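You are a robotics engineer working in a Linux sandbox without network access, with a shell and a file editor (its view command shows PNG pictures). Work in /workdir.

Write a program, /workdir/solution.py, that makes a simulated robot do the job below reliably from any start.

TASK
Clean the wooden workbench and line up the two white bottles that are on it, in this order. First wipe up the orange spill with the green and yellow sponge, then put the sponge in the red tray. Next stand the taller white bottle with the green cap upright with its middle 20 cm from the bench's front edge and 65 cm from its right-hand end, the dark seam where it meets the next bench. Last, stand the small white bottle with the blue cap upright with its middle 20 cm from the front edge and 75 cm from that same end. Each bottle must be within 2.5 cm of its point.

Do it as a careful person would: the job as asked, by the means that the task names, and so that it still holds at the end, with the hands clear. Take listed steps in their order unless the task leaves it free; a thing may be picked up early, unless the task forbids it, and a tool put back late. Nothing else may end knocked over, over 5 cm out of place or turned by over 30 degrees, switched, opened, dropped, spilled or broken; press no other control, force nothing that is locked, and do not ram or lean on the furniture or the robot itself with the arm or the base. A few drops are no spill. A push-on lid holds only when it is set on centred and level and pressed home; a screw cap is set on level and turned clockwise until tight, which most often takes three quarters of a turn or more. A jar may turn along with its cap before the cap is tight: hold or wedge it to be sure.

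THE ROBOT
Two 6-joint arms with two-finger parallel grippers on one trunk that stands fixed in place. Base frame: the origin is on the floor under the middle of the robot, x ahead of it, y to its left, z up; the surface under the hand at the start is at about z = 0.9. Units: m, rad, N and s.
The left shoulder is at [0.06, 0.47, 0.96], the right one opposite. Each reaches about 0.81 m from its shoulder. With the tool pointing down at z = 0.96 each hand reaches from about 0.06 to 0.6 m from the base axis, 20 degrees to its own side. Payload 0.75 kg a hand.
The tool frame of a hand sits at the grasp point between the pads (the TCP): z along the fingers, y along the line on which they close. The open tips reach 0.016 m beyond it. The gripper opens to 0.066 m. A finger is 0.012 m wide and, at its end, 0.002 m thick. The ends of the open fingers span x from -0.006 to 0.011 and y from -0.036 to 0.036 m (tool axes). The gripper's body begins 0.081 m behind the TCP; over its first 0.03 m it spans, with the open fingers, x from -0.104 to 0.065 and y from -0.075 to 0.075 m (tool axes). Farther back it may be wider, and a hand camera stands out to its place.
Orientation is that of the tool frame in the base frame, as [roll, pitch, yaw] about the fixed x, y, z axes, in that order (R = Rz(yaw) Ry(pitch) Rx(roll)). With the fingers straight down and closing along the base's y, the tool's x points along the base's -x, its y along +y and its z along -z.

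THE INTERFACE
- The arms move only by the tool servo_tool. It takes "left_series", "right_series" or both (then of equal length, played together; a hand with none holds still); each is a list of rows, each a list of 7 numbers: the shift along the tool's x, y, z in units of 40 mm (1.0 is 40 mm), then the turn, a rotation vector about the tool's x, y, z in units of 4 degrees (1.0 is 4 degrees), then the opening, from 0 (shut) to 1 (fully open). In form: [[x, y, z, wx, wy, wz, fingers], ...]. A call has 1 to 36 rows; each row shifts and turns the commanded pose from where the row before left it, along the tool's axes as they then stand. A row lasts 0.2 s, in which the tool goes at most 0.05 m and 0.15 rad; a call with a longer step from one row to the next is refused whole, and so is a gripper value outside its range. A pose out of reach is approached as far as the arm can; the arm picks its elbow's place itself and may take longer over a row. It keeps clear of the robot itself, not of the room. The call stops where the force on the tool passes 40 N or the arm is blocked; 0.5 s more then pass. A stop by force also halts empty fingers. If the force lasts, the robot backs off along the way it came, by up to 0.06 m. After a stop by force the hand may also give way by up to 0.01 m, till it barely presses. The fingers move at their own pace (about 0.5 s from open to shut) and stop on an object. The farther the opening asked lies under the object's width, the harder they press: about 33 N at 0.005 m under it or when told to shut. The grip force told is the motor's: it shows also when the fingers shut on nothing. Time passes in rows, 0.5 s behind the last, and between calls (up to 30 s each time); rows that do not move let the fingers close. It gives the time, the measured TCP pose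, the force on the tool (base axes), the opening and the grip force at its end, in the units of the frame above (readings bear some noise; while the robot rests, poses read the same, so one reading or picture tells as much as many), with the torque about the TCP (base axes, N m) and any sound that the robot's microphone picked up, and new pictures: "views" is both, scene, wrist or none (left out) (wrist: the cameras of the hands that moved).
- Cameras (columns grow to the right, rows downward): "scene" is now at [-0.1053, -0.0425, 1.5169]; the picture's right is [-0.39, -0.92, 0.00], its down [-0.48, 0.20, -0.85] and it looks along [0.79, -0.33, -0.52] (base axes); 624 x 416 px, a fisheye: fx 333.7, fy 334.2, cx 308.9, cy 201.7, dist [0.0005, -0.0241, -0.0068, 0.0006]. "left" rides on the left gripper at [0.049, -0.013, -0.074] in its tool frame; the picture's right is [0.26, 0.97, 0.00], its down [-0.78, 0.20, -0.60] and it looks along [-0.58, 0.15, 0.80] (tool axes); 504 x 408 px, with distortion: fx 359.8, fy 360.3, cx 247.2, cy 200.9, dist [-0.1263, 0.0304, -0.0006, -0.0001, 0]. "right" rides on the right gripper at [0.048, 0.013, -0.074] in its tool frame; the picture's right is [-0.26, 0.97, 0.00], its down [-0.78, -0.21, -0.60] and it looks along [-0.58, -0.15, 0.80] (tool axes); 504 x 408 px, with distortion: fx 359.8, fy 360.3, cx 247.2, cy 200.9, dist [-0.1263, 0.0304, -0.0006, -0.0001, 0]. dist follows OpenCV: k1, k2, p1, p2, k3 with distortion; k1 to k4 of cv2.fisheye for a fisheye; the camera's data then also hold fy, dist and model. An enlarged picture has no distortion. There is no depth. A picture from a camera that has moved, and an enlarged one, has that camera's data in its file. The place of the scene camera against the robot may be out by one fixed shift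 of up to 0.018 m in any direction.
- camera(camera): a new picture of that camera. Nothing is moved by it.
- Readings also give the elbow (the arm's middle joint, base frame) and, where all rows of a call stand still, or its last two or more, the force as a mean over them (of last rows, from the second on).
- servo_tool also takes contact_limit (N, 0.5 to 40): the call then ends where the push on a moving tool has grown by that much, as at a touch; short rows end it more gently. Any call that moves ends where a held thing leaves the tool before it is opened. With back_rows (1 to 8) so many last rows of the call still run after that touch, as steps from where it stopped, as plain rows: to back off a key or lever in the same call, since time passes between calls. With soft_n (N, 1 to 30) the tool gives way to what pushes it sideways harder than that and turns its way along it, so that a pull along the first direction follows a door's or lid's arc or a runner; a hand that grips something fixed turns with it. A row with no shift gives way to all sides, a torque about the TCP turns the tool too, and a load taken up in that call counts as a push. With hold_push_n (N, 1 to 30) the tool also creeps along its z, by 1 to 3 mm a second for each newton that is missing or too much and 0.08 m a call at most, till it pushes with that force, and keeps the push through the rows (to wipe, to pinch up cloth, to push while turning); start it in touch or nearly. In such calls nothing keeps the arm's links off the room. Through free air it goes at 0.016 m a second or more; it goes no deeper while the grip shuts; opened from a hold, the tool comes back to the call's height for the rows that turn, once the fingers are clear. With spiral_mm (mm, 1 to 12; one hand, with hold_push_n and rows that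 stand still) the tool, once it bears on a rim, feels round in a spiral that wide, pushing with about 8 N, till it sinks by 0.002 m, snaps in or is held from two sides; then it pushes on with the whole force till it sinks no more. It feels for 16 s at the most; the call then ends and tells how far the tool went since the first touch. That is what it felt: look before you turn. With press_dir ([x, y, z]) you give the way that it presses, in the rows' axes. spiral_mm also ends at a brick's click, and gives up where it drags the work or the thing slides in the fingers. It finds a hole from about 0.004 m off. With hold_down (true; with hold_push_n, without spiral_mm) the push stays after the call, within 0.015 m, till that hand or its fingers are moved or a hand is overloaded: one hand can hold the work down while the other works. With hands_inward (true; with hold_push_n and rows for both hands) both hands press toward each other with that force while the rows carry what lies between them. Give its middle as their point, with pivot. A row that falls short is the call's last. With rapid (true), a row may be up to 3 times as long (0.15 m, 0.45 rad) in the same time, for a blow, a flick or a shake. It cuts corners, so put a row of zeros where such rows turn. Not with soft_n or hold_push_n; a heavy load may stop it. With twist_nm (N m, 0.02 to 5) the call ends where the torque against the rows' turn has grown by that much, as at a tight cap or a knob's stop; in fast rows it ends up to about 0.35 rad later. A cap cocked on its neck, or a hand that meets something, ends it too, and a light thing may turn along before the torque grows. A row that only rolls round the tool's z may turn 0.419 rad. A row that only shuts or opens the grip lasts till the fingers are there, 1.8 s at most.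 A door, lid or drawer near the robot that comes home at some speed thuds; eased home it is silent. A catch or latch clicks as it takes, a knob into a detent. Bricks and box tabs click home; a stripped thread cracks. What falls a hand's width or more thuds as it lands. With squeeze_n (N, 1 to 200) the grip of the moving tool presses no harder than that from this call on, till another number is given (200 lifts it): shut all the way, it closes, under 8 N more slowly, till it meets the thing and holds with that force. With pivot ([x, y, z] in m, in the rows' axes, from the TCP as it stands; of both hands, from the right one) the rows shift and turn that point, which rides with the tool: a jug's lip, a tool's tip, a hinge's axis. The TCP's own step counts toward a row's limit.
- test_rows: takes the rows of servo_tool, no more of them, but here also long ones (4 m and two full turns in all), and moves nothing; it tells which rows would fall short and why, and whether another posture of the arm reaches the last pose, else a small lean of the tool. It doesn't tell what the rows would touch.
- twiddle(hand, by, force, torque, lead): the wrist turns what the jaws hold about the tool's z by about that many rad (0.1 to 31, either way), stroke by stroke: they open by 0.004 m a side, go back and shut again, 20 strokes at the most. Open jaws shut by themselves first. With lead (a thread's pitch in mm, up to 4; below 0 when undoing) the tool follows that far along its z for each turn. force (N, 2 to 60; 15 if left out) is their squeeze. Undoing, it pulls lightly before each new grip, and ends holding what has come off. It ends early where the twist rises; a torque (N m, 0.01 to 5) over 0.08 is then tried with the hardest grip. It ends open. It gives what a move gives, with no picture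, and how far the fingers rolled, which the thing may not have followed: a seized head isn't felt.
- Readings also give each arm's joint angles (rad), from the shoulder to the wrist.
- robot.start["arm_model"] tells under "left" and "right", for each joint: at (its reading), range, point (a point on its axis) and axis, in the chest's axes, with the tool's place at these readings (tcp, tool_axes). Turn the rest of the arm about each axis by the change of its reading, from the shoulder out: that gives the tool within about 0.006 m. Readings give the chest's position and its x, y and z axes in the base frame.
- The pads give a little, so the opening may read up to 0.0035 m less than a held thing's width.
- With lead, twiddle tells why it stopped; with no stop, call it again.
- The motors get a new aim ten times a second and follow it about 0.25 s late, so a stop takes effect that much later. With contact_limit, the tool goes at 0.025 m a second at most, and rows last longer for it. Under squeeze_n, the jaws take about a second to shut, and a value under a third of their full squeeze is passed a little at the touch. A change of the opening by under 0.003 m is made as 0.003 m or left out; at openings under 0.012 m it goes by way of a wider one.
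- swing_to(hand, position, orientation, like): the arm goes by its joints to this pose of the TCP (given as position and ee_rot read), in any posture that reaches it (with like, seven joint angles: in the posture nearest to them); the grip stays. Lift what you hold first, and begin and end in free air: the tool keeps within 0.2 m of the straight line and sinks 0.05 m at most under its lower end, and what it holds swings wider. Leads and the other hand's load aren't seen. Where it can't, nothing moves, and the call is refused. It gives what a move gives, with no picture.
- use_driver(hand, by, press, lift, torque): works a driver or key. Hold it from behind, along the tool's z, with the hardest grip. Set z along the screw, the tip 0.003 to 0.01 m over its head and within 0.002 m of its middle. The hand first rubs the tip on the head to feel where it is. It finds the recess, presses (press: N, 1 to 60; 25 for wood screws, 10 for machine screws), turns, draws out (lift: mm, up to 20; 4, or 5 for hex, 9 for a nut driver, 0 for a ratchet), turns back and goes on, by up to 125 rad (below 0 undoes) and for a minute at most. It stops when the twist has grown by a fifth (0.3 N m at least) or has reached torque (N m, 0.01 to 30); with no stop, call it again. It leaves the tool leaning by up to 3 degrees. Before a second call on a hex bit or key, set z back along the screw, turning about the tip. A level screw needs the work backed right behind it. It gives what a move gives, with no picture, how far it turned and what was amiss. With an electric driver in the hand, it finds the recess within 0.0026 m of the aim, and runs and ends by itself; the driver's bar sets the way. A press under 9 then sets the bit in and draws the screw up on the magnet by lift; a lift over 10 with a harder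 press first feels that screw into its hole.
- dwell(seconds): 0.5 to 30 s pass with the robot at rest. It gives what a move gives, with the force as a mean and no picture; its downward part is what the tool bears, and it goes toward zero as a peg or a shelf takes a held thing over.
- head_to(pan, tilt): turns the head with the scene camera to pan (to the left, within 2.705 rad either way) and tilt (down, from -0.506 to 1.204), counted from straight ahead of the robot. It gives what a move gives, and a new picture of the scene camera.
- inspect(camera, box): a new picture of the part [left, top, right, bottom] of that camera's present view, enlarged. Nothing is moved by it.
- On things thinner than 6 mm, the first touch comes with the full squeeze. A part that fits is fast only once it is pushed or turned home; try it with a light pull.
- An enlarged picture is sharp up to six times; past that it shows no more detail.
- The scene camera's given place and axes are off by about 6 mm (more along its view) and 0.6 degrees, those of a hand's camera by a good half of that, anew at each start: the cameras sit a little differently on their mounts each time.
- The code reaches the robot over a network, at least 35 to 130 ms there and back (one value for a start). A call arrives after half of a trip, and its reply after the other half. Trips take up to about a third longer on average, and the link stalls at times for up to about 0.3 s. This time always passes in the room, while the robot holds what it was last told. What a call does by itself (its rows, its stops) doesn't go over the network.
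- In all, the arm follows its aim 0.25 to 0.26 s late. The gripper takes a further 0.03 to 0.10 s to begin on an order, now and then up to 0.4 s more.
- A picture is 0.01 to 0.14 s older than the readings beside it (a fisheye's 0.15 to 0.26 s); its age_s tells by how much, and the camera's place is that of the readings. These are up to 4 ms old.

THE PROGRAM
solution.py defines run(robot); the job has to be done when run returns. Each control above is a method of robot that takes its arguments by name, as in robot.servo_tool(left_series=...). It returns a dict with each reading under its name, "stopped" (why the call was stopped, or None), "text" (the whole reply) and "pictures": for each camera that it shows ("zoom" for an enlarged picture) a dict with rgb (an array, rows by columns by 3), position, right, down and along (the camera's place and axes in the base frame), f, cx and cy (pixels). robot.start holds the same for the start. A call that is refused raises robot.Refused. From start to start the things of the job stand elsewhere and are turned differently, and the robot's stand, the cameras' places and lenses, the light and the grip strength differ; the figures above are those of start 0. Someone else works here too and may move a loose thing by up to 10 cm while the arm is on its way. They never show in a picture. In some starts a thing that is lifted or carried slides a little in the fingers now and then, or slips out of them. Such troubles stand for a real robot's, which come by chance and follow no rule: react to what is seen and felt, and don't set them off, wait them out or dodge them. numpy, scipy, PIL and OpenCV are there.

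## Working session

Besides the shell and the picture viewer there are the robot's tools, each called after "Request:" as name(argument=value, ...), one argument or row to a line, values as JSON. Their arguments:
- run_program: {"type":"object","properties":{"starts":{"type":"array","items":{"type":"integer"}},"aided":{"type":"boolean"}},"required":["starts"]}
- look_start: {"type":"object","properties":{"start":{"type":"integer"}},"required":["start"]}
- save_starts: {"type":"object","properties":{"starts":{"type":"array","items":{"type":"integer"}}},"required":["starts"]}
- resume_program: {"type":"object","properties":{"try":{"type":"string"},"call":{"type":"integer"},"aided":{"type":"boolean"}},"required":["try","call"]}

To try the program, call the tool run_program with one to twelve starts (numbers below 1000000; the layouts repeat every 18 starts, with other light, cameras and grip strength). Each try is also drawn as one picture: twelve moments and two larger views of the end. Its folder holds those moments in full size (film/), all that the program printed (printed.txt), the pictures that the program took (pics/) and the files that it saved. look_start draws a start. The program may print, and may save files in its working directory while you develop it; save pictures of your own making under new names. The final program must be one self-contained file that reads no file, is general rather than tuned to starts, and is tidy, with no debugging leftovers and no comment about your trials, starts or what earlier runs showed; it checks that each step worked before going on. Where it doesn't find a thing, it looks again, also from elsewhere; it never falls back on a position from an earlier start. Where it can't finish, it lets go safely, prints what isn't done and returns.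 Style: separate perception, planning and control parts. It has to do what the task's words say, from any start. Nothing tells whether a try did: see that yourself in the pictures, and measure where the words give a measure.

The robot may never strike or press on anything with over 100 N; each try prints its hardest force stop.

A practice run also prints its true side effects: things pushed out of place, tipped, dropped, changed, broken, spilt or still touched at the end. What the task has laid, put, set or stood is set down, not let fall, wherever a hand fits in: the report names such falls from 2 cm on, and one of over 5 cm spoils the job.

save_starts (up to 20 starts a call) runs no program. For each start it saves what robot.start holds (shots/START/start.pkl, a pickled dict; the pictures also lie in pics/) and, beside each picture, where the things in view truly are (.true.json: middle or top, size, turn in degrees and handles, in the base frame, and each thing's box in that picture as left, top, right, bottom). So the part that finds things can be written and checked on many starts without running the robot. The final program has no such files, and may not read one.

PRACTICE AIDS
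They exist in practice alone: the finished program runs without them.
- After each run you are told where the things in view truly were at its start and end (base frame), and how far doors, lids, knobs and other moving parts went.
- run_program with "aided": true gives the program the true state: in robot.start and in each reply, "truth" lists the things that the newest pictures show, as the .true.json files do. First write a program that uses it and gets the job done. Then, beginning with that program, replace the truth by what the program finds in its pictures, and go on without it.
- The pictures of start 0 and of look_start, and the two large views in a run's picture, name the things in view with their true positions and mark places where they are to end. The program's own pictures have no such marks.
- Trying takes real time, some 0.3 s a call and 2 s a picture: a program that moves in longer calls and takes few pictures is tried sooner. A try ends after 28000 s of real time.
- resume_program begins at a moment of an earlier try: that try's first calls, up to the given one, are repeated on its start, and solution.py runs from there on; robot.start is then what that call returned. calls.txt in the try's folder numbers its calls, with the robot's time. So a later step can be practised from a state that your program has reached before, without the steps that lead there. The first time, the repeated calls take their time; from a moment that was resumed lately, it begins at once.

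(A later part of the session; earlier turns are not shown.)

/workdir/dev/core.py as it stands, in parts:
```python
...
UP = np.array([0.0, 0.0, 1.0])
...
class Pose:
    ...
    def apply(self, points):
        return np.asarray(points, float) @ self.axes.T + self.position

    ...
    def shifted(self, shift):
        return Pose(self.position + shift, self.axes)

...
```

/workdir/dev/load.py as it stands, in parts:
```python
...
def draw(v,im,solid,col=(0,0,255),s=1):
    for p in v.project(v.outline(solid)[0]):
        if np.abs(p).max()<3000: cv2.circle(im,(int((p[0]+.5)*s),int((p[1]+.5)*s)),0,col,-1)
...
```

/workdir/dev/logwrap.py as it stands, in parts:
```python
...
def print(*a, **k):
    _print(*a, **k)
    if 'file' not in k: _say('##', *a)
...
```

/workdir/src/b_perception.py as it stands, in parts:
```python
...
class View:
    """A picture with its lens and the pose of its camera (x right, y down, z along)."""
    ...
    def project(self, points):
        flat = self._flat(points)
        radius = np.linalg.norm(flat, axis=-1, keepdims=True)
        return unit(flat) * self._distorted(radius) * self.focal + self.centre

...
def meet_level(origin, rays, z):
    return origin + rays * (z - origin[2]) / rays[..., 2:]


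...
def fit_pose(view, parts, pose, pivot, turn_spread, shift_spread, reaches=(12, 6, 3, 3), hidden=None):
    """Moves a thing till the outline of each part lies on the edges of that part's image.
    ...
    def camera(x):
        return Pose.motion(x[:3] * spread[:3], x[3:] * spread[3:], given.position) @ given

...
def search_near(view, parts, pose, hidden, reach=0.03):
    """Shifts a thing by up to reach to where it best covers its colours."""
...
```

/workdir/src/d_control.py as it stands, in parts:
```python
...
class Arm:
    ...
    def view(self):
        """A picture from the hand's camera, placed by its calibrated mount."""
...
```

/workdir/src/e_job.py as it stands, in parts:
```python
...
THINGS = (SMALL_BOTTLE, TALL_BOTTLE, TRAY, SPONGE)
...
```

```bash
cd /workdir; cat src/e_job.py; cat dev/logwrap.py
```

```text
# ======================================================================================
# The job: keeping track of the things, handling them, and the steps in their order
# ======================================================================================

FROM_FRONT = 0.20
FROM_SEAM = {TALL_BOTTLE: 0.65, SMALL_BOTTLE: 0.75}
NEAR_ENOUGH = 0.013
SPONGE_SQUEEZE, WIPING_FORCE = 0.43, 3
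ROCKING_HEIGHTS = (0.012, 0.012, -0.004, 0.012, -0.004, 0.012)
MOST_ROUNDS = 24

HEAD_AIMS = ((-0.1, 1.14), (-0.25, 1.2), (0.05, 1.2), (-0.1, 1.0))
WORK_AREA = [(0.2, 0, BENCH_Z), (0.66, 0, BENCH_Z), (0.4, -0.46, BENCH_Z), (0.4, 0.4, BENCH_Z)]
SEAM_AREA = list(product((0.2, 0.55), (-0.9, -0.55), (BENCH_Z,)))
THINGS = (SMALL_BOTTLE, TALL_BOTTLE, TRAY, SPONGE)
NO_POINTS = np.zeros((0, 3))


def surroundings(point, reach=0.12):
    return point * (1, 1, 0) + list(product((-reach, reach), (-reach, reach), (BENCH_Z, BENCH_Z + 0.1)))


def lies_like(seen, lying):
    """Whether the sponge has been seen, and no higher than it would lie."""
    return seen and seen.apply(SPONGE.skin)[:, 2].max() < lying.apply(SPONGE.skin)[:, 2].max() + 0.013


class Lookout:
    """Keeps track of where everything is."""

    def __init__(self, head, arms):
        self.head, self.arms = head, arms
        self.scene = None
        self.seen_by_head = ()

    def _find_bench(self):
        for pan, tilt in HEAD_AIMS:
            if self.head.aim(pan, tilt):
                front = find_bench_front(self.head.wide)
                corner = front and find_bench_corner(self.head.zoom(SEAM_AREA), front)
                if corner:
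                    return corner
        raise Setback("the bench's front edge and seam were not found")

    def _hidden(self, view, thing, places):
        """Where the arms or other things may cover a thing."""
        balls = np.vstack([arm.shape.balls([arm.pose])[0] for arm in self.arms])
        return arm_mask(view, balls) | cover_of(view, thing, places)

    def _locate(self, view, places):
        """Adds the missing things that the head's view shows, each measured in a close look."""
        for thing in THINGS * 2:
            pose = None if thing in places else find_thing(view, thing, self._hidden(view, thing, places))
            if pose:
                close = self.head.zoom(surroundings(pose.position))
                places[thing] = refit(close, thing, pose, self._hidden(close, thing, places))[0]

    def _close_views(self):
        for y in (0, 0.33, -0.33):
            yield self.head.zoom(surroundings(np.array([0.42, y, BENCH_Z]), 0.21))

    def _hand_views(self):
        """Views from the sides, each with the mask of the fingers in it. The hands must be parked."""
        for arm in self.arms:
            for vantage in arm.shape.vantages:
                arm.follow([vantage])
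                view = arm.view()
                fingers = finger_mask(view, arm.pose, arm.gap)
                arm.follow([arm.shape.park])
                yield view, fingers

    def survey(self):
        """Finds everything anew, with the hands parked."""
        corner = self.scene.corner if self.scene else self._find_bench()
        overview, places = self.head.zoom(WORK_AREA), {}
        for view in chain([overview], self._close_views()):
            self._locate(view, places)
            if len(places) == len(THINGS):
                break
        self.seen_by_head = tuple(places)
        for view, fingers in self._hand_views() if len(places) < len(THINGS) else ():
            found = {thing: find_thing(view, thing, fingers) for thing in THINGS if thing not in places}
            places.update({thing: pose for thing, pose in found.items() if pose})
            if len(places) == len(THINGS):
                break
        else:
            missing = [thing.name for thing in THINGS if thing not in places]
            if missing:
                raise Setback("not found: " + ", ".join(missing))
        self.scene = Scene(corner, places, *find_clutter(overview, corner, places))

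    def notice_moves(self):
        """Follows up the things that have been moved since they were last seen; returns whether there are any."""
        view, before = self.head.zoom(WORK_AREA), self.scene.places
        held = {arm.load.thing: arm.pose @ arm.load.hold for arm in self.arms if arm.load}
        watched = [thing for thing in self.seen_by_head
                   if thing not in held and (thing is TRAY or not self.scene.in_tray(before[thing].position))]
        bare = {thing: bare_share(view, thing, before[thing]) for thing in watched}
        places = {thing: pose for thing, pose in {**before, **held}.items() if bare.get(thing, 0) < 0.08}
        self._locate(view, places)
        moved = {}
        for thing in watched:
            if thing not in places and bare[thing] > 0.3:
                raise Setback(f"the {thing.name} is no longer where it was")
            if thing in places and displacement(thing, before[thing], places[thing]) > 0.012:
                moved[thing] = places[thing]
        self.scene = replace(self.scene, places={**before, **moved})
        return bool(moved)

    def sight_bottle_held_by(self, arm):
        """The pose in which the head sees a held bottle, or None."""
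        bottle, expected = arm.load.thing, arm.pose @ arm.load.hold
        view = self.head.zoom(surroundings(expected.position))
        return sight_held_bottle(view, bottle, expected, self._hidden(view, bottle, self.scene.places))

    def find_spill(self):
        """Points all over the spill, with the hands parked."""
        overview = self.head.zoom(WORK_AREA)
        for view in chain([overview], self._close_views(), (view for view, _ in self._hand_views())):
            patches = find_orange(view, self.scene.corner, 5e-4)
            if patches:
                return patches[0]
        raise Setback("the spill was not found")

    def find_residue(self, spill):
        """The points of the bench, on and round the spill, that are orange now."""
        patches = find_orange(self.head.zoom(surroundings(spill.mean(axis=0))), self.scene.corner, 2e-5)
        near = cKDTree(spill)
        return np.vstack([NO_POINTS] + [patch for patch in patches if near.query(patch)[0].min() < 0.015])


class Handler:
    """Takes, carries and sets down things."""

    def __init__(self, robot):
        self.arms = {side: Arm(robot, side) for side in ("left", "right")}
        self.lookout = Lookout(Head(robot), list(self.arms.values()))
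        self.failed_picks = []

    def planner(self, thing=None, scene=None):
        shapes = [arm.shape for arm in self.arms.values()]
        return Planner(scene or self.lookout.scene, shapes, thing, self.failed_picks)

    def park(self, arm):
        """Draws the empty hand back and up, and takes it out of the head's view of the bench."""
        if arm.pose.position[2] < BENCH_Z + 0.17:
            arm.follow([backed(arm.pose, STANDOFF)], 0.015)
            arm.follow([arm.pose.shifted((BENCH_Z + 0.22 - arm.pose.position[2]) * UP)])
        arm.correction = IDENTITY
        if arm.pose.distance_to(arm.shape.park) > 0.03:
            way = self.lookout.scene and self.planner().route(arm.shape, arm.pose, arm.shape.park)
            arm.follow(way or [arm.shape.park])

    def clear_hands(self, shunned):
        """Sets down what is still held, away from the shunned points, and parks the hands."""
        for arm in self.arms.values():
            if arm.load:
                self.get_rid_of_load(arm, shunned)
            if arm.astride:
                self.leave_sponge(arm)
            arm.let_go()
            self.park(arm)

    def get_rid_of_load(self, arm, shunned):
        load = arm.load
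        planner = self.planner(load.thing)
        plans = (planner.carry(arm.shape, arm.pose, load, rests) for rests in planner.ways_to_rest(shunned))
        try:
            hand, way = next(filter(None, plans))
            arm.move(way, 0.02)
        except (StopIteration, Setback):
            lowest = (arm.pose @ load.hold).apply(load.thing.skin)[:, 2].min()
            hand = arm.pose.shifted((BENCH_Z - lowest) * UP)
        if arm.load:
            self.set_down(arm, hand)

    def reach_for(self, pick):
        """Brings the open fingers round a thing; returns the arm that does it."""
        arm, thing = self.arms[pick.shape.side], pick.load.thing
        pose = self.lookout.scene.places[thing]
        self.failed_picks.append(pick)
        way = self.planner().route(pick.shape, arm.pose, backed(pick.hand, STANDOFF))
        if way is None:
            raise Setback(f"there is no free way to the {thing.name}")
        arm.move(way)
        if self.lookout.notice_moves():
            raise Setback("something has been moved")
        arm.align_with(thing, pose, most_shift=0.035)
        arm.move([backed(pick.hand, 0.05)], 0.015, tolerance=0.004)
        arm.align_with(thing, pose, most_shift=0.012)
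        if thing is SPONGE and not SPONGE.is_on_edge(pose):
            self.straddle(arm, pick)
        else:
            arm.follow([pick.hand], 0.01)
        return arm

    def straddle(self, arm, pick):
        lying = self.lookout.scene.places[SPONGE]
        above, beside, *nudges = self.planner(SPONGE).straddle(pick)
        arm.move([above], 0.01, tolerance=0.003)
        arm.move([beside], 0.005, tolerance=0.003)
        arm.astride = lying
        for nudge in nudges:
            arm.follow([nudge], 0.004)
        arm.astride = arm.centred(lying)
        arm.move([arm.pose.shifted((pick.hand.position[2] - arm.pose.position[2]) * UP)], 0.005, tolerance=0.005)
        # After many refusals the picture is doubted, and the grip itself has to tell.
        if len(self.failed_picks) < 5 and not lies_between_fingers(arm.view(), arm.astride, arm.pose, arm.gap):
            raise Setback("the sponge does not lie flat between the fingers")

    def take(self, pick):
        """Grips and lifts a thing; returns the arm that holds it."""
        arm, thing = self.reach_for(pick), pick.load.thing
        pose = self.lookout.scene.places[thing]
        arm.grip(thing, pose, SPONGE_SQUEEZE * SPONGE.extent(pose)[1] if thing is SPONGE else 0)
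        arm.rise(LIFT)
        self.failed_picks.remove(pick)
        return arm

    def bring(self, arm, rests):
        """Carries the load to above one of the rests that the scene offers; returns the hand's pose to set it down."""
        for _ in range(3):
            plan = self.planner(arm.load.thing).carry(arm.shape, arm.pose, arm.load, rests(self.lookout.scene))
            if plan is None:
                break
            hand, way = plan
            arm.move(way, 0.02)
            if not self.lookout.notice_moves():
                return hand
        raise Setback(f"there is no free way for the {arm.load.thing.name}")

    def set_down(self, arm, hand):
        rest = hand @ arm.load.hold
        if arm.load.thing is SPONGE:
            # The fingertips reach nearly as low as the sponge, so they are kept off the support.
            arm.astride = rest
            arm.lower(hand.shifted(0.007 * UP), overrun=0)
            self.leave_sponge(arm)
            return
        seen = self.lookout.sight_bottle_held_by(arm)
        if seen:
            arm.load = replace(arm.load, hold=arm.pose.inverse() @ seen)
            hand = arm.load.hand_at(rest)
            arm.move([hand.shifted(0.015 * UP)], 0.01, tolerance=0.005)
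        arm.lower(hand, overrun=0.012)
        arm.let_go()

    def leave_sponge(self, arm):
        """Opens and raises the hand. The sponge is so broad that it may hang on at a fingertip, so the hand
        rocks just above it till its camera sees the sponge stay behind.
        """
        arm.let_go()
        planner, hand, lying = self.planner(SPONGE), arm.pose, arm.astride
        for height in ROCKING_HEIGHTS:
            upright = over_sponge(hand, lying, height)
            arm.follow([upright], 0.02)
            arm.move(planner.rocking(arm.shape, upright) + [over_sponge(hand, lying, 0.026)], 0.012, tolerance=0.005)
            if lies_like(arm.sight(SPONGE, lying), lying):
                break
        arm.astride = None

    def plan(self, thing, choose, shunned):
        """What choose(planner) finds; if it finds nothing, the thing or a bottle is first put elsewhere."""
        choice = choose(self.planner(thing))
        for mover in () if choice else dict.fromkeys((thing, SMALL_BOTTLE, TALL_BOTTLE)):
            aside = self.planner(mover).put_aside(shunned, lambda scene: choose(self.planner(thing, scene)))
            if aside:
                pick, rests = aside
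                arm = self.take(pick)
                self.set_down(arm, self.bring(arm, lambda scene: rests))
                self.park(arm)
                self.lookout.survey()
                choice = choose(self.planner(thing))
                break
        if choice is None:
            raise Setback(f"no hand can bring the {thing.name} to its place")
        return choice

    def relocate(self, thing, rests, shunned):
        arm = self.take(self.plan(thing, lambda planner: planner.transfer(rests(planner.scene)), shunned))
        self.set_down(arm, self.bring(arm, rests))

    def lay_sponge_flat(self, shunned):
        pick, push = self.plan(SPONGE, Planner.toppling, shunned)
        self.reach_for(pick).move([pick.hand.shifted(push)], 0.008)

    def rub_over(self, arm, points):
        planner = self.planner(SPONGE)
        plan = planner.strokes(arm.shape, arm.load, points)
        way = plan and planner.route(arm.shape, arm.pose, plan[1][0].shifted(LIFT * UP), arm.load)
        if not way:
            raise Setback("there is no free way to the spill")
        strokes = plan[1]
        arm.move(way, 0.02)
        if self.lookout.notice_moves():
            raise Setback("something has been moved")
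        arm.follow(strokes[:1], 0.008)
        arm.rub(strokes[1:], WIPING_FORCE)
        arm.rise(LIFT)


class Job:
    """Looks, does the first step that is not done, and looks again, till all are done."""

    def __init__(self, robot):
        self.setbacks = (Setback, robot.Refused)
        self.handler = Handler(robot)
        self.lookout = self.handler.lookout
        self.spill = self.residue = None
        self.has_rubbed = False
        self.stood = ()

    def goal_of(self, bottle):
        return self.lookout.scene.corner.apply((FROM_FRONT, FROM_SEAM[bottle], 0))

    @property
    def kept_free(self):
        """The points where nothing is to be put aside."""
        if self.spill is None:
            return NO_POINTS
        return np.vstack([self.spill] + [self.goal_of(bottle) for bottle in BOTTLES])

    def look(self):
        self.handler.clear_hands(self.kept_free)
        self.lookout.survey()
        if self.spill is None:
            self.spill = self.residue = self.lookout.find_spill()
        elif self.has_rubbed and not self.stood:
            self.residue = self.lookout.find_residue(self.spill)

    def wipe(self):
        """Wipes till no orange is left, looking each time with the sponge over the tray, and leaves it there."""
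        handler = self.handler
        pick = handler.plan(SPONGE, lambda planner: planner.wiping_pick(self.residue), self.kept_free)
        arm = handler.take(pick)
        for _ in range(3):
            handler.rub_over(arm, self.residue)
            self.has_rubbed = True
            hand = handler.bring(arm, Scene.rests_in_tray)
            self.residue = self.lookout.find_residue(self.spill)
            if not len(self.residue):
                handler.set_down(arm, hand)
                return
        raise Setback("some of the spill is left")

    def stow_sponge(self):
        self.handler.relocate(SPONGE, Scene.rests_in_tray, self.kept_free)

    def stand(self, bottle):
        self.stood = BOTTLES[:BOTTLES.index(bottle) + 1]
        self.handler.relocate(bottle, lambda scene: standing_on(self.goal_of(bottle)), self.kept_free)

    def is_wiped(self):
        return self.has_rubbed and not len(self.residue)

    def is_stowed(self):
        scene = self.lookout.scene
        pose = scene.places[SPONGE]
        return self.has_rubbed and not SPONGE.is_on_edge(pose) and scene.in_tray(pose.apply(SPONGE.skin), slack=0.01)

    def is_stood(self, bottle):
        """Whether the bottle has been stood in its turn and is on its point."""
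        if bottle not in self.stood:
            return False
        pose = self.lookout.scene.places[bottle]
        return stands(pose) and np.linalg.norm(pose.position - self.goal_of(bottle)) < NEAR_ENOUGH

    def open_steps(self):
        """The steps that are not done, in their order, as (words, action)."""
        steps = [("wiping up the spill", self.wipe, self.is_wiped()),
                 ("putting the sponge in the red tray", self.stow_sponge, self.is_stowed())]
        steps += [(f"standing the {bottle.name} on its point", partial(self.stand, bottle), self.is_stood(bottle))
                  for bottle in BOTTLES]
        return [(words, action) for words, action, done in steps if not done]

    def do(self):
        for rounds_left in reversed(range(MOST_ROUNDS)):
            try:
                self.look()
                steps = self.open_steps()
                if not steps:
                    print("The job is done.")
                    return
                # The last rounds only clear the hands and look.
                if rounds_left < 2:
                    continue
                if SPONGE.is_on_edge(self.lookout.scene.places[SPONGE]):
                    self.handler.lay_sponge_flat(self.kept_free)
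                else:
                    _, action = steps[0]
                    action()
            except self.setbacks as setback:
                print(f"Setback: {setback}.")
        print("Not done: " + "; ".join(words for words, _ in self.open_steps()) + ".")


def run(robot):
    Job(robot).do()


# ---- development log ----
import time as _time, pickle as _pickle
_run = run
_log = open('log.txt', 'w')
_NAMES = {'tall bottle': 'tyre sealant bottle', 'small bottle': 'thread lock bottle', 'sponge': 'sponge', 'red tray': 'red tray'}
def _say(*a):
    _print(*a, file=_log); _log.flush()
def _mm(v): return np.round(np.asarray(v) * 1000, 1).tolist()
def _deg(v): return np.round(np.degrees(v), 1).tolist()
class _Proxy:
    def __init__(s, r): s.r = r; s.start = r.start; s.Refused = r.Refused; s.n = 0; s.truth = {}
    def __getattr__(s, name):
        def call(**k):
            import sys
            out = getattr(s.r, name)(**k); s.n += 1
            f = sys._getframe(1); chain = []
            while f and len(chain) < 9:
                if not f.f_code.co_name.startswith(('_', '<')): chain.append(f.f_code.co_name)
                if f.f_code.co_name in ('do', 'run'): break
                f = f.f_back
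            line = f"{s.n} {name[:3]} {'<'.join([c for c in chain if c != 'follow'][:2])}"
            old = dict(s.truth)
            for t in out.get('truth', []): s.truth[t['name']] = t
            if name == 'servo_tool':
                side = 'left' if 'left_series' in k else 'right'
                line += f" {side[0]}{len(k[side + '_series'])} t{out['time_s']:.0f} p{np.round(out[side + '_position'], 3).tolist()} F{out[side + '_force']} g{out[side + '_finger_gap']:.3f}/{out[side + '_grip_force']}"
                if out['stopped']: line += ' STOP ' + str(out['stopped'])
                if 'sound' in out: line += ' SOUND ' + str(out['sound'])
            for n, tn in _NAMES.items():
                t = s.truth.get(tn)
                if t and tn in old and (t['centre'] != old[tn]['centre'] or t.get('tilt') != old[tn].get('tilt') or t.get('top_z') != old[tn].get('top_z')):
                    line += f" | {n[:5]} {t['centre']} {t.get('tilt', t.get('top_z'))}"
            _say(line)
            return out
        return call
_sight = Arm.sight
def _sight_logged(self, thing, expected):
    seen = _sight(self, thing, expected)
    if seen is None: _say('    sight', thing.name, 'NONE')
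    else:
        a = self.pose.axes
        _say('    sight', thing.name, 'tool-axes shift', _mm((seen.position - expected.position) @ a), 'turn', _deg(expected.rotation_to(seen) @ a), 'in-tool', _mm(self.pose.inverse().apply(seen.position)), 'corr', _mm(self.correction.position), _deg(IDENTITY.rotation_to(self.correction)))
    return seen
Arm.sight = _sight_logged
_sights = []
_sfh = sight_from_hand
def sight_from_hand(view, thing, expected, hand, gap, search=True):
    t = lambda p: (p.position, p.axes)
    _sights.append(dict(n=_proxy[0].n, pic=dict(rgb=view.rgb, position=view.camera.position, right=view.camera.axes[:, 0], down=view.camera.axes[:, 1], along=view.camera.axes[:, 2], f=view.focal[0], fy=view.focal[1], cx=view.centre[0], cy=view.centre[1], model=view.lens, dist=view.distortion), thing=thing.name, expected=t(expected), hand=t(hand), gap=gap, search=search, truth=_proxy[0].truth.get(_NAMES[thing.name])))
    return _sfh(view, thing, expected, hand, gap, search)
_shb = sight_held_bottle
def sight_held_bottle(view, bottle, expected, hidden):
    t = lambda p: (p.position, p.axes)
    tr = _proxy[0].truth.get(_NAMES[bottle.name])
    _sights.append(dict(n=_proxy[0].n, pic=dict(rgb=view.rgb, position=view.camera.position, right=view.camera.axes[:, 0], down=view.camera.axes[:, 1], along=view.camera.axes[:, 2], f=view.focal[0], fy=view.focal[1], cx=view.centre[0], cy=view.centre[1], model=view.lens, dist=view.distortion), thing='held ' + bottle.name, expected=t(expected), hidden=hidden, truth=tr, search=True))
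    seen = _shb(view, bottle, expected, hidden); mid = bottle.height / 2 * UP
    _say('    held', bottle.name, 'NONE' if seen is None else f'shift {_mm(seen.apply(mid) - expected.apply(mid))} lean {_deg(seen.axes[:2, 2])} err {tr and _mm(seen.apply(mid) - tr["centre"])} true tilt {tr and tr["tilt"]}')
    return seen
_proxy = []
_print = print
def print(*a, **k):
    _print(*a, **k)
    if 'file' not in k: _say('##', *a)
_survey = Lookout.survey
def _survey_logged(self):
    _survey(self)
    c = self.scene.corner
    _say('    survey', {k.name[:5]: (np.round(p.position[:2], 3).tolist(), int(np.degrees(p.lean))) for k, p in self.scene.places.items()}, 'corner', np.round(c.position[:2], 4).tolist())
Lookout.survey = _survey_logged
MOST_ROUNDS = min(MOST_ROUNDS, 14)
def run(robot):
    _proxy.append(_Proxy(robot))
    try: _run(_proxy[0])
    finally:
        _log.close(); _pickle.dump(_sights, open('sights.pkl', 'wb'))
```

```bash
cd /workdir; cat dev/p.sh; ls; dev/p.sh 031_start39 66 135 | cut -c1-200
```

```text
#!/bin/bash
awk -v a=$2 -v b=$3 '$1+0==a{f=1} $1+0==b{f=0} f' /workdir/runs/$1/log.txt | sed 's/ ser / /; s/tool-axes //; s/, /,/g' | if [ -z "$4" ]; then sed 's/ F\[[^]]*\]//'; else cat; fi | cut -c1-175
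__pycache__
dev
pics
runs
shots
solution.py
src
start0
66 ins zoom<survey
67 ins zoom<survey
68 ins zoom<survey
69 ins zoom<survey
    survey {'small': ([0.37,0.183],0),'tall ': ([0.438,0.19],0),'red t': ([0.451,-0.34],0),'spong': ([0.454,-0.358],0)} corner [0.2199,-0.734]
70 ins zoom<find_residue
71 move<reach_for l4 t94 p[0.318,0.401,1.119] g0.066/0.0
72 move<reach_for l5 t95 p[0.369,0.345,1.085] g0.066/0.1
73 move<reach_for l5 t97 p[0.421,0.291,1.056] g0.066/0.0
74 move<reach_for l4 t98 p[0.467,0.237,1.022] g0.066/0.0
75 move<reach_for l1 t99 p[0.466,0.236,1.024] g0.066/0.0
76 ins zoom<notice_moves
77 cam view<sight
    sight tall bottle shift [-16.3,-0.2,-12.1] turn [-0.7,-3.1,-0.1] in-tool [33.4,0.1,113.3] corr [0.0,0.0,0.0] [0.0,0.0,0.0]
78 move<reach_for l2 t100 p[0.456,0.226,1.02] g0.066/0.0
79 cam view<sight
    sight tall bottle shift [-0.5,1.0,-0.2] turn [0.2,-0.5,0.3] in-tool [46.9,3.1,98.6] corr [10.2,1.5,14.2] [0.7,3.1,0.1]
80 reach_for<take l5 t102 p[0.44,0.194,0.988] g0.066/0.1
81 set_fingers<grip l2 t104 p[0.44,0.194,0.988] g0.045/32.8 | tall  [0.432,0.192,0.965] 0
82 rise<take l2 t105 p[0.442,0.193,1.005] g0.045/32.2 | tall  [0.435,0.191,0.982] 1
83 move<bring l4 t106 p[0.458,0.125,1.009] g0.045/32.9 | tall  [0.451,0.122,0.986] 3
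84 move<bring l5 t108 p[0.479,0.052,1.008] g0.045/33.1 | tall  [0.471,0.046,0.988] 5
85 move<bring l4 t109 p[0.449,-0.017,1.002] g0.045/32.8 | tall  [0.439,-0.025,0.988] 7
86 move<bring l4 t110 p[0.418,-0.084,1.014] g0.045/32.9 | tall  [0.407,-0.095,1.006] 10
87 move<bring l1 t111 p[0.419,-0.083,1.009] g0.045/32.6 | tall  [0.408,-0.094,1.002] 10
88 ins zoom<notice_moves
89 ins zoom<sight_bottle_held_by
    held tall bottle shift [6.5,-14.9,1.4] lean [-7.4,2.4] err [21.1,-7.0,-14.5] true tilt 10
90 move<set_down l3 t113 p[0.413,-0.07,0.998] g0.045/32.9 | tall  [0.402,-0.079,0.99] 2
91 move<set_down l1 t114 p[0.414,-0.067,1.003] g0.045/32.9 | tall  [0.403,-0.075,0.994] 2
92 lower<set_down l1 t114 p[0.413,-0.067,1.0] g0.045/33.5 | tall  [0.403,-0.076,0.991] 2
93 lower<set_down l3 t116 p[0.413,-0.067,0.998] g0.045/32.8 | tall  [0.403,-0.076,0.99] 2
94 lower<set_down l3 t117 p[0.415,-0.066,0.994] g0.045/33.3 | tall  [0.404,-0.076,0.985] 3
95 lower<set_down l3 t118 p[0.413,-0.065,0.985] g0.045/31.8 | tall  [0.402,-0.074,0.976] 2
96 lower<set_down l3 t119 p[0.411,-0.066,0.975] g0.045/32.3 | tall  [0.401,-0.074,0.966] 2
97 set_fingers<let_go l2 t120 p[0.412,-0.065,0.974] g0.066/0.2 | tall  [0.403,-0.073,0.965] 0
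98 park<clear_hands l6 t122 p[0.394,-0.019,1.033] g0.066/0.0
99 park<clear_hands l4 t123 p[0.393,-0.016,1.138] g0.066/0.0
100 park<clear_hands l16 t127 p[0.285,0.399,1.152] g0.066/0.2
101 park<clear_hands l3 t128 p[0.27,0.452,1.152] g0.066/0.1
102 ins zoom<survey
103 ins zoom<survey
104 ins zoom<survey
105 ins zoom<survey
106 ins zoom<survey
    survey {'small': ([0.37,0.183],0),'tall ': ([0.406,-0.077],0),'red t': ([0.451,-0.34],0),'spong': ([0.454,-0.359],0)} corner [0.2199,-0.734]
107 move<reach_for l4 t132 p[0.291,0.35,1.122] g0.066/0.0
108 move<reach_for l5 t134 p[0.316,0.238,1.093] g0.066/0.1
109 move<reach_for l4 t135 p[0.342,0.13,1.067] g0.066/0.1
110 move<reach_for l4 t137 p[0.365,0.022,1.036] g0.066/0.1
111 move<reach_for l3 t138 p[0.378,-0.032,1.021] g0.066/0.2
112 ins zoom<notice_moves
113 cam view<sight
    sight tall bottle shift [11.0,2.9,-7.8] turn [4.4,1.8,-4.0] in-tool [58.5,5.4,115.8] corr [0.0,0.0,0.0] [0.0,0.0,0.0]
114 move<reach_for l2 t140 p[0.397,-0.036,1.0] g0.066/0.0
115 move<reach_for l1 t140 p[0.4,-0.032,0.996] g0.066/0.1
116 move<reach_for l1 t141 p[0.4,-0.03,1.001] g0.066/0.1
117 cam view<sight
    sight tall bottle shift [-5.9,-2.4,-1.3] turn [-0.1,-1.9,-0.4] in-tool [41.0,-4.2,95.9] corr [-6.6,-15.8,7.0] [-4.4,-1.8,4.0]
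118 reach_for<take l5 t143 p[0.412,-0.063,0.976] g0.066/0.0
119 set_fingers<grip l2 t144 p[0.412,-0.064,0.976] g0.045/32.7 | tall  [0.401,-0.075,0.965] 0
120 rise<take l2 t145 p[0.413,-0.065,0.989] g0.045/32.9 | tall  [0.402,-0.076,0.978] 0
121 rise<take l1 t146 p[0.413,-0.065,0.996] g0.045/33.1 | tall  [0.402,-0.076,0.985] 0
122 move<bring l3 t147 p[0.426,-0.07,1.004] g0.045/33.1 | tall  [0.415,-0.082,0.994] 1
123 move<bring l1 t148 p[0.427,-0.069,0.995] g0.045/33.2 | tall  [0.417,-0.08,0.985] 0
124 ins zoom<notice_moves | tall  [0.417,-0.08,0.984] 0
125 ins zoom<sight_bottle_held_by | tall  [0.417,-0.08,0.983] 0
    held tall bottle shift [7.1,-1.6,-4.2] lean [1.1,-0.3] err [10.3,-4.6,-3.0] true tilt 0
126 move<set_down l1 t149 p[0.42,-0.068,0.986] g0.045/32.9 | tall  [0.409,-0.079,0.976] 1
127 move<set_down l1 t150 p[0.42,-0.068,0.996] g0.045/33.2 | tall  [0.409,-0.08,0.985] 1
128 lower<set_down l1 t151 p[0.42,-0.068,0.992] g0.045/32.5 | tall  [0.409,-0.08,0.982] 2
129 lower<set_down l2 t152 p[0.419,-0.068,0.989] g0.045/32.9 | tall  [0.408,-0.08,0.979] 2
130 lower<set_down l2 t152 p[0.42,-0.067,0.981] g0.045/33.0 | tall  [0.409,-0.079,0.971] 1
131 lower<set_down l3 t154 p[0.42,-0.068,0.976] g0.045/33.3 | tall  [0.408,-0.08,0.966] 1
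132 lower<set_down l3 t155 p[0.42,-0.069,0.976] g0.045/32.6 | tall  [0.408,-0.081,0.965] 1
133 set_fingers<let_go l2 t156 p[0.42,-0.069,0.972] g0.066/0.1 | tall  [0.41,-0.081,0.965] 0
134 park<clear_hands l6 t158 p[0.389,-0.022,1.025] g0.066/0.1
```

```bash
cd /workdir; dev/p.sh 031_start43 66 160 | cut -c1-170
```

```text
66 move<bring r4 t97 p[0.376,-0.038,0.967] g0.031/10.4 | spong [0.371,-0.044,0.952] 0.973
67 move<bring r5 t99 p[0.397,-0.107,1.005] g0.031/10.1 | spong [0.391,-0.111,0.99] 1.011
68 move<bring r4 t100 p[0.416,-0.173,1.029] g0.031/9.9 | spong [0.409,-0.176,1.015] 1.036
69 move<bring r4 t102 p[0.437,-0.243,1.03] g0.031/10.3 | spong [0.43,-0.246,1.017] 1.038
70 move<bring r4 t103 p[0.458,-0.314,1.029] g0.031/10.8 | spong [0.451,-0.316,1.016] 1.036
71 move<bring r3 t104 p[0.462,-0.333,0.996] g0.031/10.2 | spong [0.455,-0.334,0.983] 1.004
72 ins zoom<notice_moves
73 ins zoom<find_residue | spong [0.455,-0.334,0.982] 1.003
74 lower<set_down r7 t107 p[0.462,-0.33,0.942] g0.031/9.9 | spong [0.454,-0.331,0.929] 0.95
75 lower<set_down r3 t108 p[0.462,-0.329,0.933] g0.031/10.3 | spong [0.454,-0.331,0.922] 0.94
76 set_fingers<let_go r2 t110 p[0.462,-0.329,0.933] g0.066/0.1 | spong [0.454,-0.331,0.92] 0.936
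77 leave_sponge<set_down r2 t111 p[0.462,-0.329,0.962] g0.066/0.1
78 move<leave_sponge r4 t112 p[0.463,-0.331,0.971] g0.066/0.0
79 move<leave_sponge r5 t114 p[0.459,-0.329,0.966] g0.066/0.0
80 move<leave_sponge r5 t115 p[0.464,-0.328,0.972] g0.066/0.0
81 move<leave_sponge r4 t117 p[0.46,-0.33,0.972] g0.066/0.0
82 move<leave_sponge r4 t118 p[0.463,-0.329,0.982] g0.066/0.0
83 cam view<sight
    sight sponge shift [5.5,-0.2,1.2] turn [1.1,0.9,2.9] in-tool [34.3,-0.4,55.0] corr [3.6,2.0,-0.1] [0.7,0.4,-1.1]
84 park<clear_hands r6 t120 p[0.432,-0.341,1.055] g0.066/0.2
85 park<clear_hands r3 t121 p[0.43,-0.342,1.123] g0.066/0.0
86 park<clear_hands r11 t124 p[0.272,-0.522,1.152] g0.066/0.0
87 ins zoom<survey
88 ins zoom<survey
89 ins zoom<survey
90 ins zoom<survey
91 ins zoom<survey
    survey {'small': ([0.305,0.104],0),'tall ': ([0.426,0.097],0),'red t': ([0.455,-0.329],0),'spong': ([0.456,-0.335],0)} corner [0.2173,-0.7316]
92 ins zoom<find_residue
93 move<reach_for r4 t129 p[0.296,-0.41,1.129] g0.066/0.0
94 move<reach_for r5 t130 p[0.318,-0.294,1.102] g0.066/0.1
95 move<reach_for r5 t132 p[0.347,-0.178,1.075] g0.066/0.1
96 move<reach_for r4 t133 p[0.373,-0.061,1.049] g0.066/0.0
97 move<reach_for r4 t135 p[0.4,0.052,1.021] g0.066/0.1
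98 move<reach_for r1 t136 p[0.401,0.053,1.019] g0.066/0.1
99 move<reach_for r1 t136 p[0.399,0.049,1.021] g0.066/0.1
100 ins zoom<notice_moves
101 cam view<sight
    sight tall bottle shift [-3.9,2.8,-1.5] turn [-1.7,0.4,1.5] in-tool [41.5,2.4,123.4] corr [0.0,0.0,0.0] [0.0,0.0,0.0]
102 move<reach_for r2 t138 p[0.41,0.067,1.015] g0.066/0.1
103 move<reach_for r1 t139 p[0.411,0.068,1.009] g0.066/0.0
104 cam view<sight
    sight tall bottle shift [0.6,0.4,-0.6] turn [0.2,0.2,-0.1] in-tool [50.1,-0.4,98.1] corr [4.8,1.8,1.2] [1.7,-0.4,-1.5]
105 reach_for<take r5 t140 p[0.427,0.098,0.973] g0.066/0.0
106 set_fingers<grip r2 t142 p[0.427,0.099,0.973] g0.046/20.9 | tall  [0.425,0.1,0.965] 0
107 rise<take r2 t143 p[0.426,0.098,0.984] g0.046/21.5 | tall  [0.424,0.099,0.977] 1
108 rise<take r1 t144 p[0.426,0.099,0.993] g0.046/21.9 | tall  [0.425,0.099,0.985] 1
109 move<bring r4 t145 p[0.424,0.026,0.994] g0.046/21.8 | tall  [0.423,0.027,0.987] 1
110 move<bring r4 t147 p[0.423,-0.045,0.996] g0.046/22.0 | tall  [0.421,-0.044,0.989] 0
111 move<bring r3 t148 p[0.422,-0.083,0.993] g0.046/21.4 | tall  [0.42,-0.082,0.987] 0
112 ins zoom<notice_moves
113 ins zoom<sight_bottle_held_by | tall  [0.421,-0.083,0.987] 0
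    held tall bottle shift [15.8,-3.0,-11.4] lean [3.0,-0.2] err [14.4,-3.7,-13.0] true tilt 0
114 move<set_down r2 t150 p[0.404,-0.08,0.999] g0.046/21.7 | tall  [0.402,-0.079,0.992] 3
115 lower<set_down r1 t150 p[0.402,-0.081,0.994] g0.046/22.2 | tall  [0.401,-0.08,0.988] 3
116 lower<set_down r3 t152 p[0.402,-0.077,0.988] g0.046/21.6 | tall  [0.401,-0.077,0.981] 3
117 lower<set_down r3 t153 p[0.403,-0.076,0.982] g0.046/21.7 | tall  [0.402,-0.076,0.975] 3
118 lower<set_down r3 t154 p[0.404,-0.079,0.973] g0.046/21.3 | tall  [0.402,-0.078,0.967] 2
119 lower<set_down r3 t155 p[0.404,-0.077,0.972] g0.046/22.0 | tall  [0.403,-0.076,0.966] 2
120 set_fingers<let_go r2 t157 p[0.404,-0.077,0.972] g0.066/0.1 | tall  [0.405,-0.078,0.965] 0
121 park<clear_hands r6 t159 p[0.375,-0.128,1.021] g0.066/0.1
122 park<clear_hands r4 t160 p[0.376,-0.129,1.12] g0.066/0.0
123 park<clear_hands r15 t164 p[0.268,-0.522,1.149] g0.066/0.0
124 ins zoom<survey
125 ins zoom<survey
126 ins zoom<survey
127 ins zoom<survey
128 ins zoom<survey
    survey {'small': ([0.305,0.104],0),'tall ': ([0.405,-0.08],0),'red t': ([0.455,-0.329],0),'spong': ([0.456,-0.335],0)} corner [0.2173,-0.7316]
129 move<reach_for l4 t168 p[0.292,0.347,1.123] g0.066/0.1
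130 move<reach_for l5 t170 p[0.316,0.235,1.093] g0.066/0.1
131 move<reach_for l4 t171 p[0.34,0.131,1.063] g0.066/0.0
132 move<reach_for l4 t172 p[0.363,0.021,1.035] g0.066/0.0
133 move<reach_for l3 t174 p[0.376,-0.033,1.02] g0.066/0.0
134 ins zoom<notice_moves
135 cam view<sight
    sight tall bottle shift [-1.2,0.2,-3.2] turn [-2.4,0.1,1.9] in-tool [43.1,2.6,121.9] corr [0.0,0.0,0.0] [0.0,0.0,0.0]
136 move<reach_for l2 t175 p[0.381,-0.054,1.002] g0.066/0.2
137 move<reach_for l1 t176 p[0.382,-0.054,1.003] g0.066/0.1
138 move<reach_for l1 t177 p[0.381,-0.053,1.007] g0.066/0.0
139 cam view<sight
    sight tall bottle shift [-0.4,0.4,-0.7] turn [-0.2,1.2,-0.3] in-tool [49.5,0.4,96.7] corr [1.4,6.4,3.2] [2.4,-0.1,-1.9]
140 reach_for<take l5 t178 p[0.4,-0.084,0.974] g0.066/0.0
141 set_fingers<grip l2 t180 p[0.4,-0.085,0.975] g0.046/21.9 | tall  [0.406,-0.077,0.965] 0
142 rise<take l2 t181 p[0.401,-0.084,0.988] g0.046/21.6 | tall  [0.405,-0.077,0.978] 1
143 rise<take l1 t182 p[0.401,-0.084,0.996] g0.046/21.7 | tall  [0.405,-0.077,0.986] 1
144 move<bring l3 t183 p[0.413,-0.087,0.999] g0.046/22.1 | tall  [0.418,-0.08,0.989] 0
145 ins zoom<notice_moves
146 ins zoom<sight_bottle_held_by
    held tall bottle shift [6.2,-0.5,-5.8] lean [-0.2,-0.4] err [5.0,-2.5,-5.1] true tilt 0
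147 move<set_down l1 t184 p[0.41,-0.087,0.992] g0.046/22.2 | tall  [0.414,-0.08,0.981] 1
148 lower<set_down l1 t185 p[0.408,-0.086,0.988] g0.046/21.6 | tall  [0.412,-0.079,0.978] 1
149 lower<set_down l3 t186 p[0.408,-0.086,0.985] g0.046/21.2 | tall  [0.413,-0.078,0.974] 1
150 lower<set_down l3 t188 p[0.407,-0.086,0.98] g0.046/21.8 | tall  [0.413,-0.078,0.969] 0
151 lower<set_down l3 t189 p[0.408,-0.087,0.976] g0.046/20.9 | tall  [0.413,-0.079,0.965] 1
152 lower<set_down l3 t190 p[0.41,-0.088,0.976] g0.046/21.5 | tall  [0.415,-0.08,0.965] 0
153 set_fingers<let_go l2 t191 p[0.409,-0.086,0.97] g0.066/0.1 | tall  [0.415,-0.081,0.965] 0
154 park<clear_hands l6 t193 p[0.375,-0.04,1.024] g0.066/0.1
155 park<clear_hands l4 t194 p[0.373,-0.039,1.127] g0.066/0.1
156 park<clear_hands l16 t198 p[0.282,0.397,1.148] g0.066/0.1
157 park<clear_hands l3 t199 p[0.268,0.452,1.149] g0.066/0.1
158 ins zoom<survey
159 ins zoom<survey
```

```bash
cd /workdir; cat dev/sv.py; cat dev/sub.py; ls dev runs | head -120
```

```text
from load import *
# usage: sv.py run_start idx... : draws wrist sightings (red: fit, blue: expected)
TH={t.name:t for t in THINGS}
def load_sight(e):
    v=View(e['pic']); return v,TH[e['thing']],Pose(*e['expected']),Pose(*e['hand']),e['gap'],e['search']
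if __name__=='__main__':
    ims=[]
    for a in sys.argv[1:]:
        d,ns=a.split(':'); S=pickle.load(open(f'/workdir/runs/{d}/sights.pkl','rb'))
        for e in S:
            if str(e['n']) not in ns.split(','): continue
            v,th,ex,hand,gap,search=load_sight(e); seen=sight_from_hand(v,th,ex,hand,gap,search); im=v.rgb[...,::-1].copy()
            for solid,_ in th.parts(v.colours):
                draw(v,im,ex.apply(solid),(255,0,0))
                if seen: draw(v,im,seen.apply(solid))
            cv2.putText(im,f"{d} {e['n']}",(4,14),0,0.45,(0,255,255),1); ims.append(im)
            print(d,e['n'],seen and np.round(hand.inverse().apply(seen.position)*1000,1))
    c=min(3,len(ims))
    while len(ims)%c: ims.append(ims[0]*0)
    cv2.imwrite('/workdir/dev/v.png',np.vstack([np.hstack(ims[i:i+c]) for i in range(0,len(ims),c)]))
A,B,C,D,E=['/workdir/src/'+n for n in ('a_geometry.py','b_perception.py','c_planning.py','d_control.py','e_job.py')]
def sub(p,a,b):
    s=open(p).read(); assert s.count(a)==1,(p,a,s.count(a)); open(p,'w').write(s.replace(a,b))
def between(p,a,b,new):
    s=open(p).read(); assert s.count(a)==1,(p,a,s.count(a)); i=s.index(a); j=s.index(b,i+1); open(p,'w').write(s[:i]+new+s[j:])
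dev:
build.sh
common.py
core.py
e1.py
e2.py
ev.py
exp.py
exp10.py
exp2.py
exp3.py
exp4.py
exp5.py
exp6.py
exp7.py
exp8.py
exp9.py
exp_data.py
fitdeck.py
id1.py
id2.py
id3.py
idlib.py
load.py
logwrap.py
m0.png
m1.png
m2.png
model.py
mont.py
p.sh
seg.sh
src_010
src_027
sub.py
sv.py
t1.py
t10.py
t11.py
t2.py
t20.py
t21.py
t3.py
t4.py
t5.py
t6.py
t7.py
t8.py
t9.py
tr.py
v.png
view.py

runs:
002_start1
003_start0
004_start0
005_start0
006_start1
006_start12
006_start2
006_start3
007_start0
007_start4
008_start0
008_start1
008_start2
008_start3
008_start5
008_start6
008_start7
008_start8
009_start0
009_start3
010_start0
010_start1
010_start3
011_start1
012_start1
012_start2
012_start3
012_start4
012_start5
012_start6
013_start3
014_start10
014_start11
014_start12
014_start7
014_start8
014_start9
015_start3
016_start13
016_start14
016_start15
016_start16
016_start17
016_start8
017_start17
018_start17
019_start1
019_start10
019_start15
019_start17
020_start17
021_start1
021_start10
021_start17
021_start4
022_start17
023_start1
023_start10
023_start15
023_start17
024_start1
024_start10
024_start15
024_start17
025_start1
025_start10
```

```bash
cd /workdir/dev; cat load.py; cat > t22.py <<'EOF'
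from load import *
import glob
TH={t.name:t for t in THINGS}
def variant(view,bottle,expected,hidden,turns,zs,pin=True):
    parts = bottle.parts(view.colours)
    guess = search_near(view, parts, expected, hidden)
    if pin:
        m=guess.apply(bottle.grip_height*UP); me=expected.apply(bottle.grip_height*UP)
        guess=guess.shifted(meet_level(view.camera.position,m-view.camera.position,me[2])-m)
    seen, support = fit_pose(view, parts, guess, guess.apply(bottle.grip_height * UP), turns,
                             (0.012, 0.012, zs), (24, 16, 8, 4, 3), hidden)
    return seen,support
ims=[]
for d in sorted(glob.glob('/workdir/runs/031_*')):
    for e in pickle.load(open(d+'/sights.pkl','rb')):
        if not e['thing'].startswith('held'): continue
        b=TH[e['thing'][5:]]; v=View(e['pic']); ex=Pose(*e['expected']); tr=np.array(e['truth']['centre']); mid=b.height/2*UP
        out=f"{d[-2:]} {b.name[:5]} tilt {e['truth']['tilt']:2d} exp {np.round((ex.apply(mid)-tr)*1000).tolist()} {np.round(np.degrees(ex.axes[:2,2])).tolist()}"
        for args in (((0.1,0.1,1e-4),1e-4),((0.1,0.02,1e-4),1e-4)):
            s,sup=variant(v,b,ex,e['hidden'],*args)
            out+=f" | {np.round((s.apply(mid)-tr)*1000).tolist()} {np.round(np.degrees(s.axes[:2,2])).tolist()} {sup:.2f}"
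        print(out)
        s,sup=variant(v,b,ex,e['hidden'],(0.1,0.1,1e-4),1e-4)
        im=v.rgb[...,::-1].copy(); im[e['hidden']]=im[e['hidden']]//2+(60,0,60)
        for solid,_ in b.parts(v.colours): draw(v,im,s.apply(solid))
        c=v.project(s.apply(mid)).astype(int); r=130
        im=cv2.copyMakeBorder(im,r,r,r,r,0)[c[1]:c[1]+2*r,c[0]+30:c[0]+2*r-30]; ims.append(im)
while len(ims)%7: ims.append(ims[0]*0)
cv2.imwrite('v.png',np.vstack([np.hstack(ims[i:i+7]) for i in range(0,len(ims),7)]))
EOF
python3 t22.py
```

```text
import glob,sys,pickle,json,time
sys.path.insert(0,'/workdir/dev')
src=''.join(open(f).read() for f in sorted(glob.glob('/workdir/src/*.py')))
open('/workdir/dev/core.py','w').write(src)
from core import *
import core
np.set_printoptions(precision=4,suppress=True,linewidth=170)
def draw(v,im,solid,col=(0,0,255),s=1):
    for p in v.project(v.outline(solid)[0]):
        if np.abs(p).max()<3000: cv2.circle(im,(int((p[0]+.5)*s),int((p[1]+.5)*s)),0,col,-1)
def truthd(T): return {t['name']:t for t in T}
def pic(path):
    path=path.rsplit('.',1)[0] if path.endswith(('.png','.json')) else path
    d=json.load(open(path+'.json')); d['rgb']=cv2.imread(path+'.png')[...,::-1].copy(); return d
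NAMES={'tall bottle':'tyre sealant bottle','small bottle':'thread lock bottle','sponge':'sponge','red tray':'red tray'}
17 tall  tilt  1 exp [5.0, -1.0, 1.0] [-0.0, -0.0] | [1.0, -2.0, 1.0] [0.0, -1.0] 0.62 | [1.0, -2.0, 1.0] [0.0, -1.0] 0.62
17 small tilt  1 exp [4.0, -2.0, -1.0] [0.0, -0.0] | [3.0, -2.0, -1.0] [-0.0, 0.0] 0.98 | [3.0, -2.0, -1.0] [-0.0, 0.0] 0.98
39 tall  tilt 10 exp [15.0, 8.0, -16.0] [-1.0, -0.0] | [23.0, -7.0, -16.0] [-7.0, 2.0] 0.86 | [23.0, -7.0, -16.0] [-7.0, 2.0] 0.84
39 tall  tilt  0 exp [3.0, -3.0, 1.0] [0.0, -0.0] | [6.0, -4.0, 1.0] [0.0, -0.0] 0.68 | [6.0, -4.0, 1.0] [0.0, -0.0] 0.68
39 small tilt  1 exp [1.0, -3.0, 2.0] [-1.0, 0.0] | [0.0, -4.0, 2.0] [-4.0, -2.0] 0.98 | [2.0, -3.0, 2.0] [-1.0, -1.0] 0.94
42 tall  tilt  1 exp [-3.0, -8.0, 1.0] [-0.0, 0.0] | [1.0, -2.0, 1.0] [-1.0, -1.0] 0.69 | [2.0, -2.0, 1.0] [-1.0, -1.0] 0.67
42 small tilt  2 exp [2.0, -3.0, 1.0] [-0.0, 0.0] | [-1.0, -5.0, 1.0] [-6.0, -1.0] 0.96 | [3.0, -5.0, 1.0] [-0.0, -2.0] 0.93
43 tall  tilt  0 exp [-1.0, -1.0, -2.0] [0.0, -0.0] | [2.0, -3.0, -2.0] [1.0, 1.0] 0.65 | [2.0, -3.0, -2.0] [1.0, 1.0] 0.65
43 tall  tilt  0 exp [-1.0, -2.0, 1.0] [-0.0, 0.0] | [-1.0, -1.0, 1.0] [-1.0, -0.0] 0.73 | [-1.0, -1.0, 1.0] [-1.0, -0.0] 0.69
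43 small tilt  1 exp [-0.0, -1.0, -2.0] [0.0, -0.0] | [-0.0, -4.0, -2.0] [-4.0, -2.0] 1.00 | [2.0, -4.0, -2.0] [-0.0, -2.0] 0.83
44 tall  tilt  3 exp [-0.0, -4.0, 0.0] [-0.0, 0.0] | [1.0, -3.0, 0.0] [-3.0, -2.0] 0.70 | [2.0, -3.0, 0.0] [-2.0, -2.0] 0.66
44 small tilt  0 exp [2.0, -1.0, 0.0] [-0.0, -0.0] | [-1.0, -4.0, 0.0] [-5.0, -3.0] 1.00 | [2.0, -4.0, 0.0] [-0.0, -3.0] 1.00
45 tall  tilt  1 exp [-2.0, -0.0, 26.0] [-0.0, 1.0] | [-20.0, 2.0, 26.0] [8.0, -3.0] 0.54 | [-25.0, 3.0, 26.0] [0.0, -1.0] 0.55
45 small tilt  0 exp [2.0, -3.0, -1.0] [-0.0, -0.0] | [0.0, -4.0, -1.0] [-6.0, -1.0] 1.00 | [4.0, -3.0, -1.0] [-0.0, 0.0] 1.00
```

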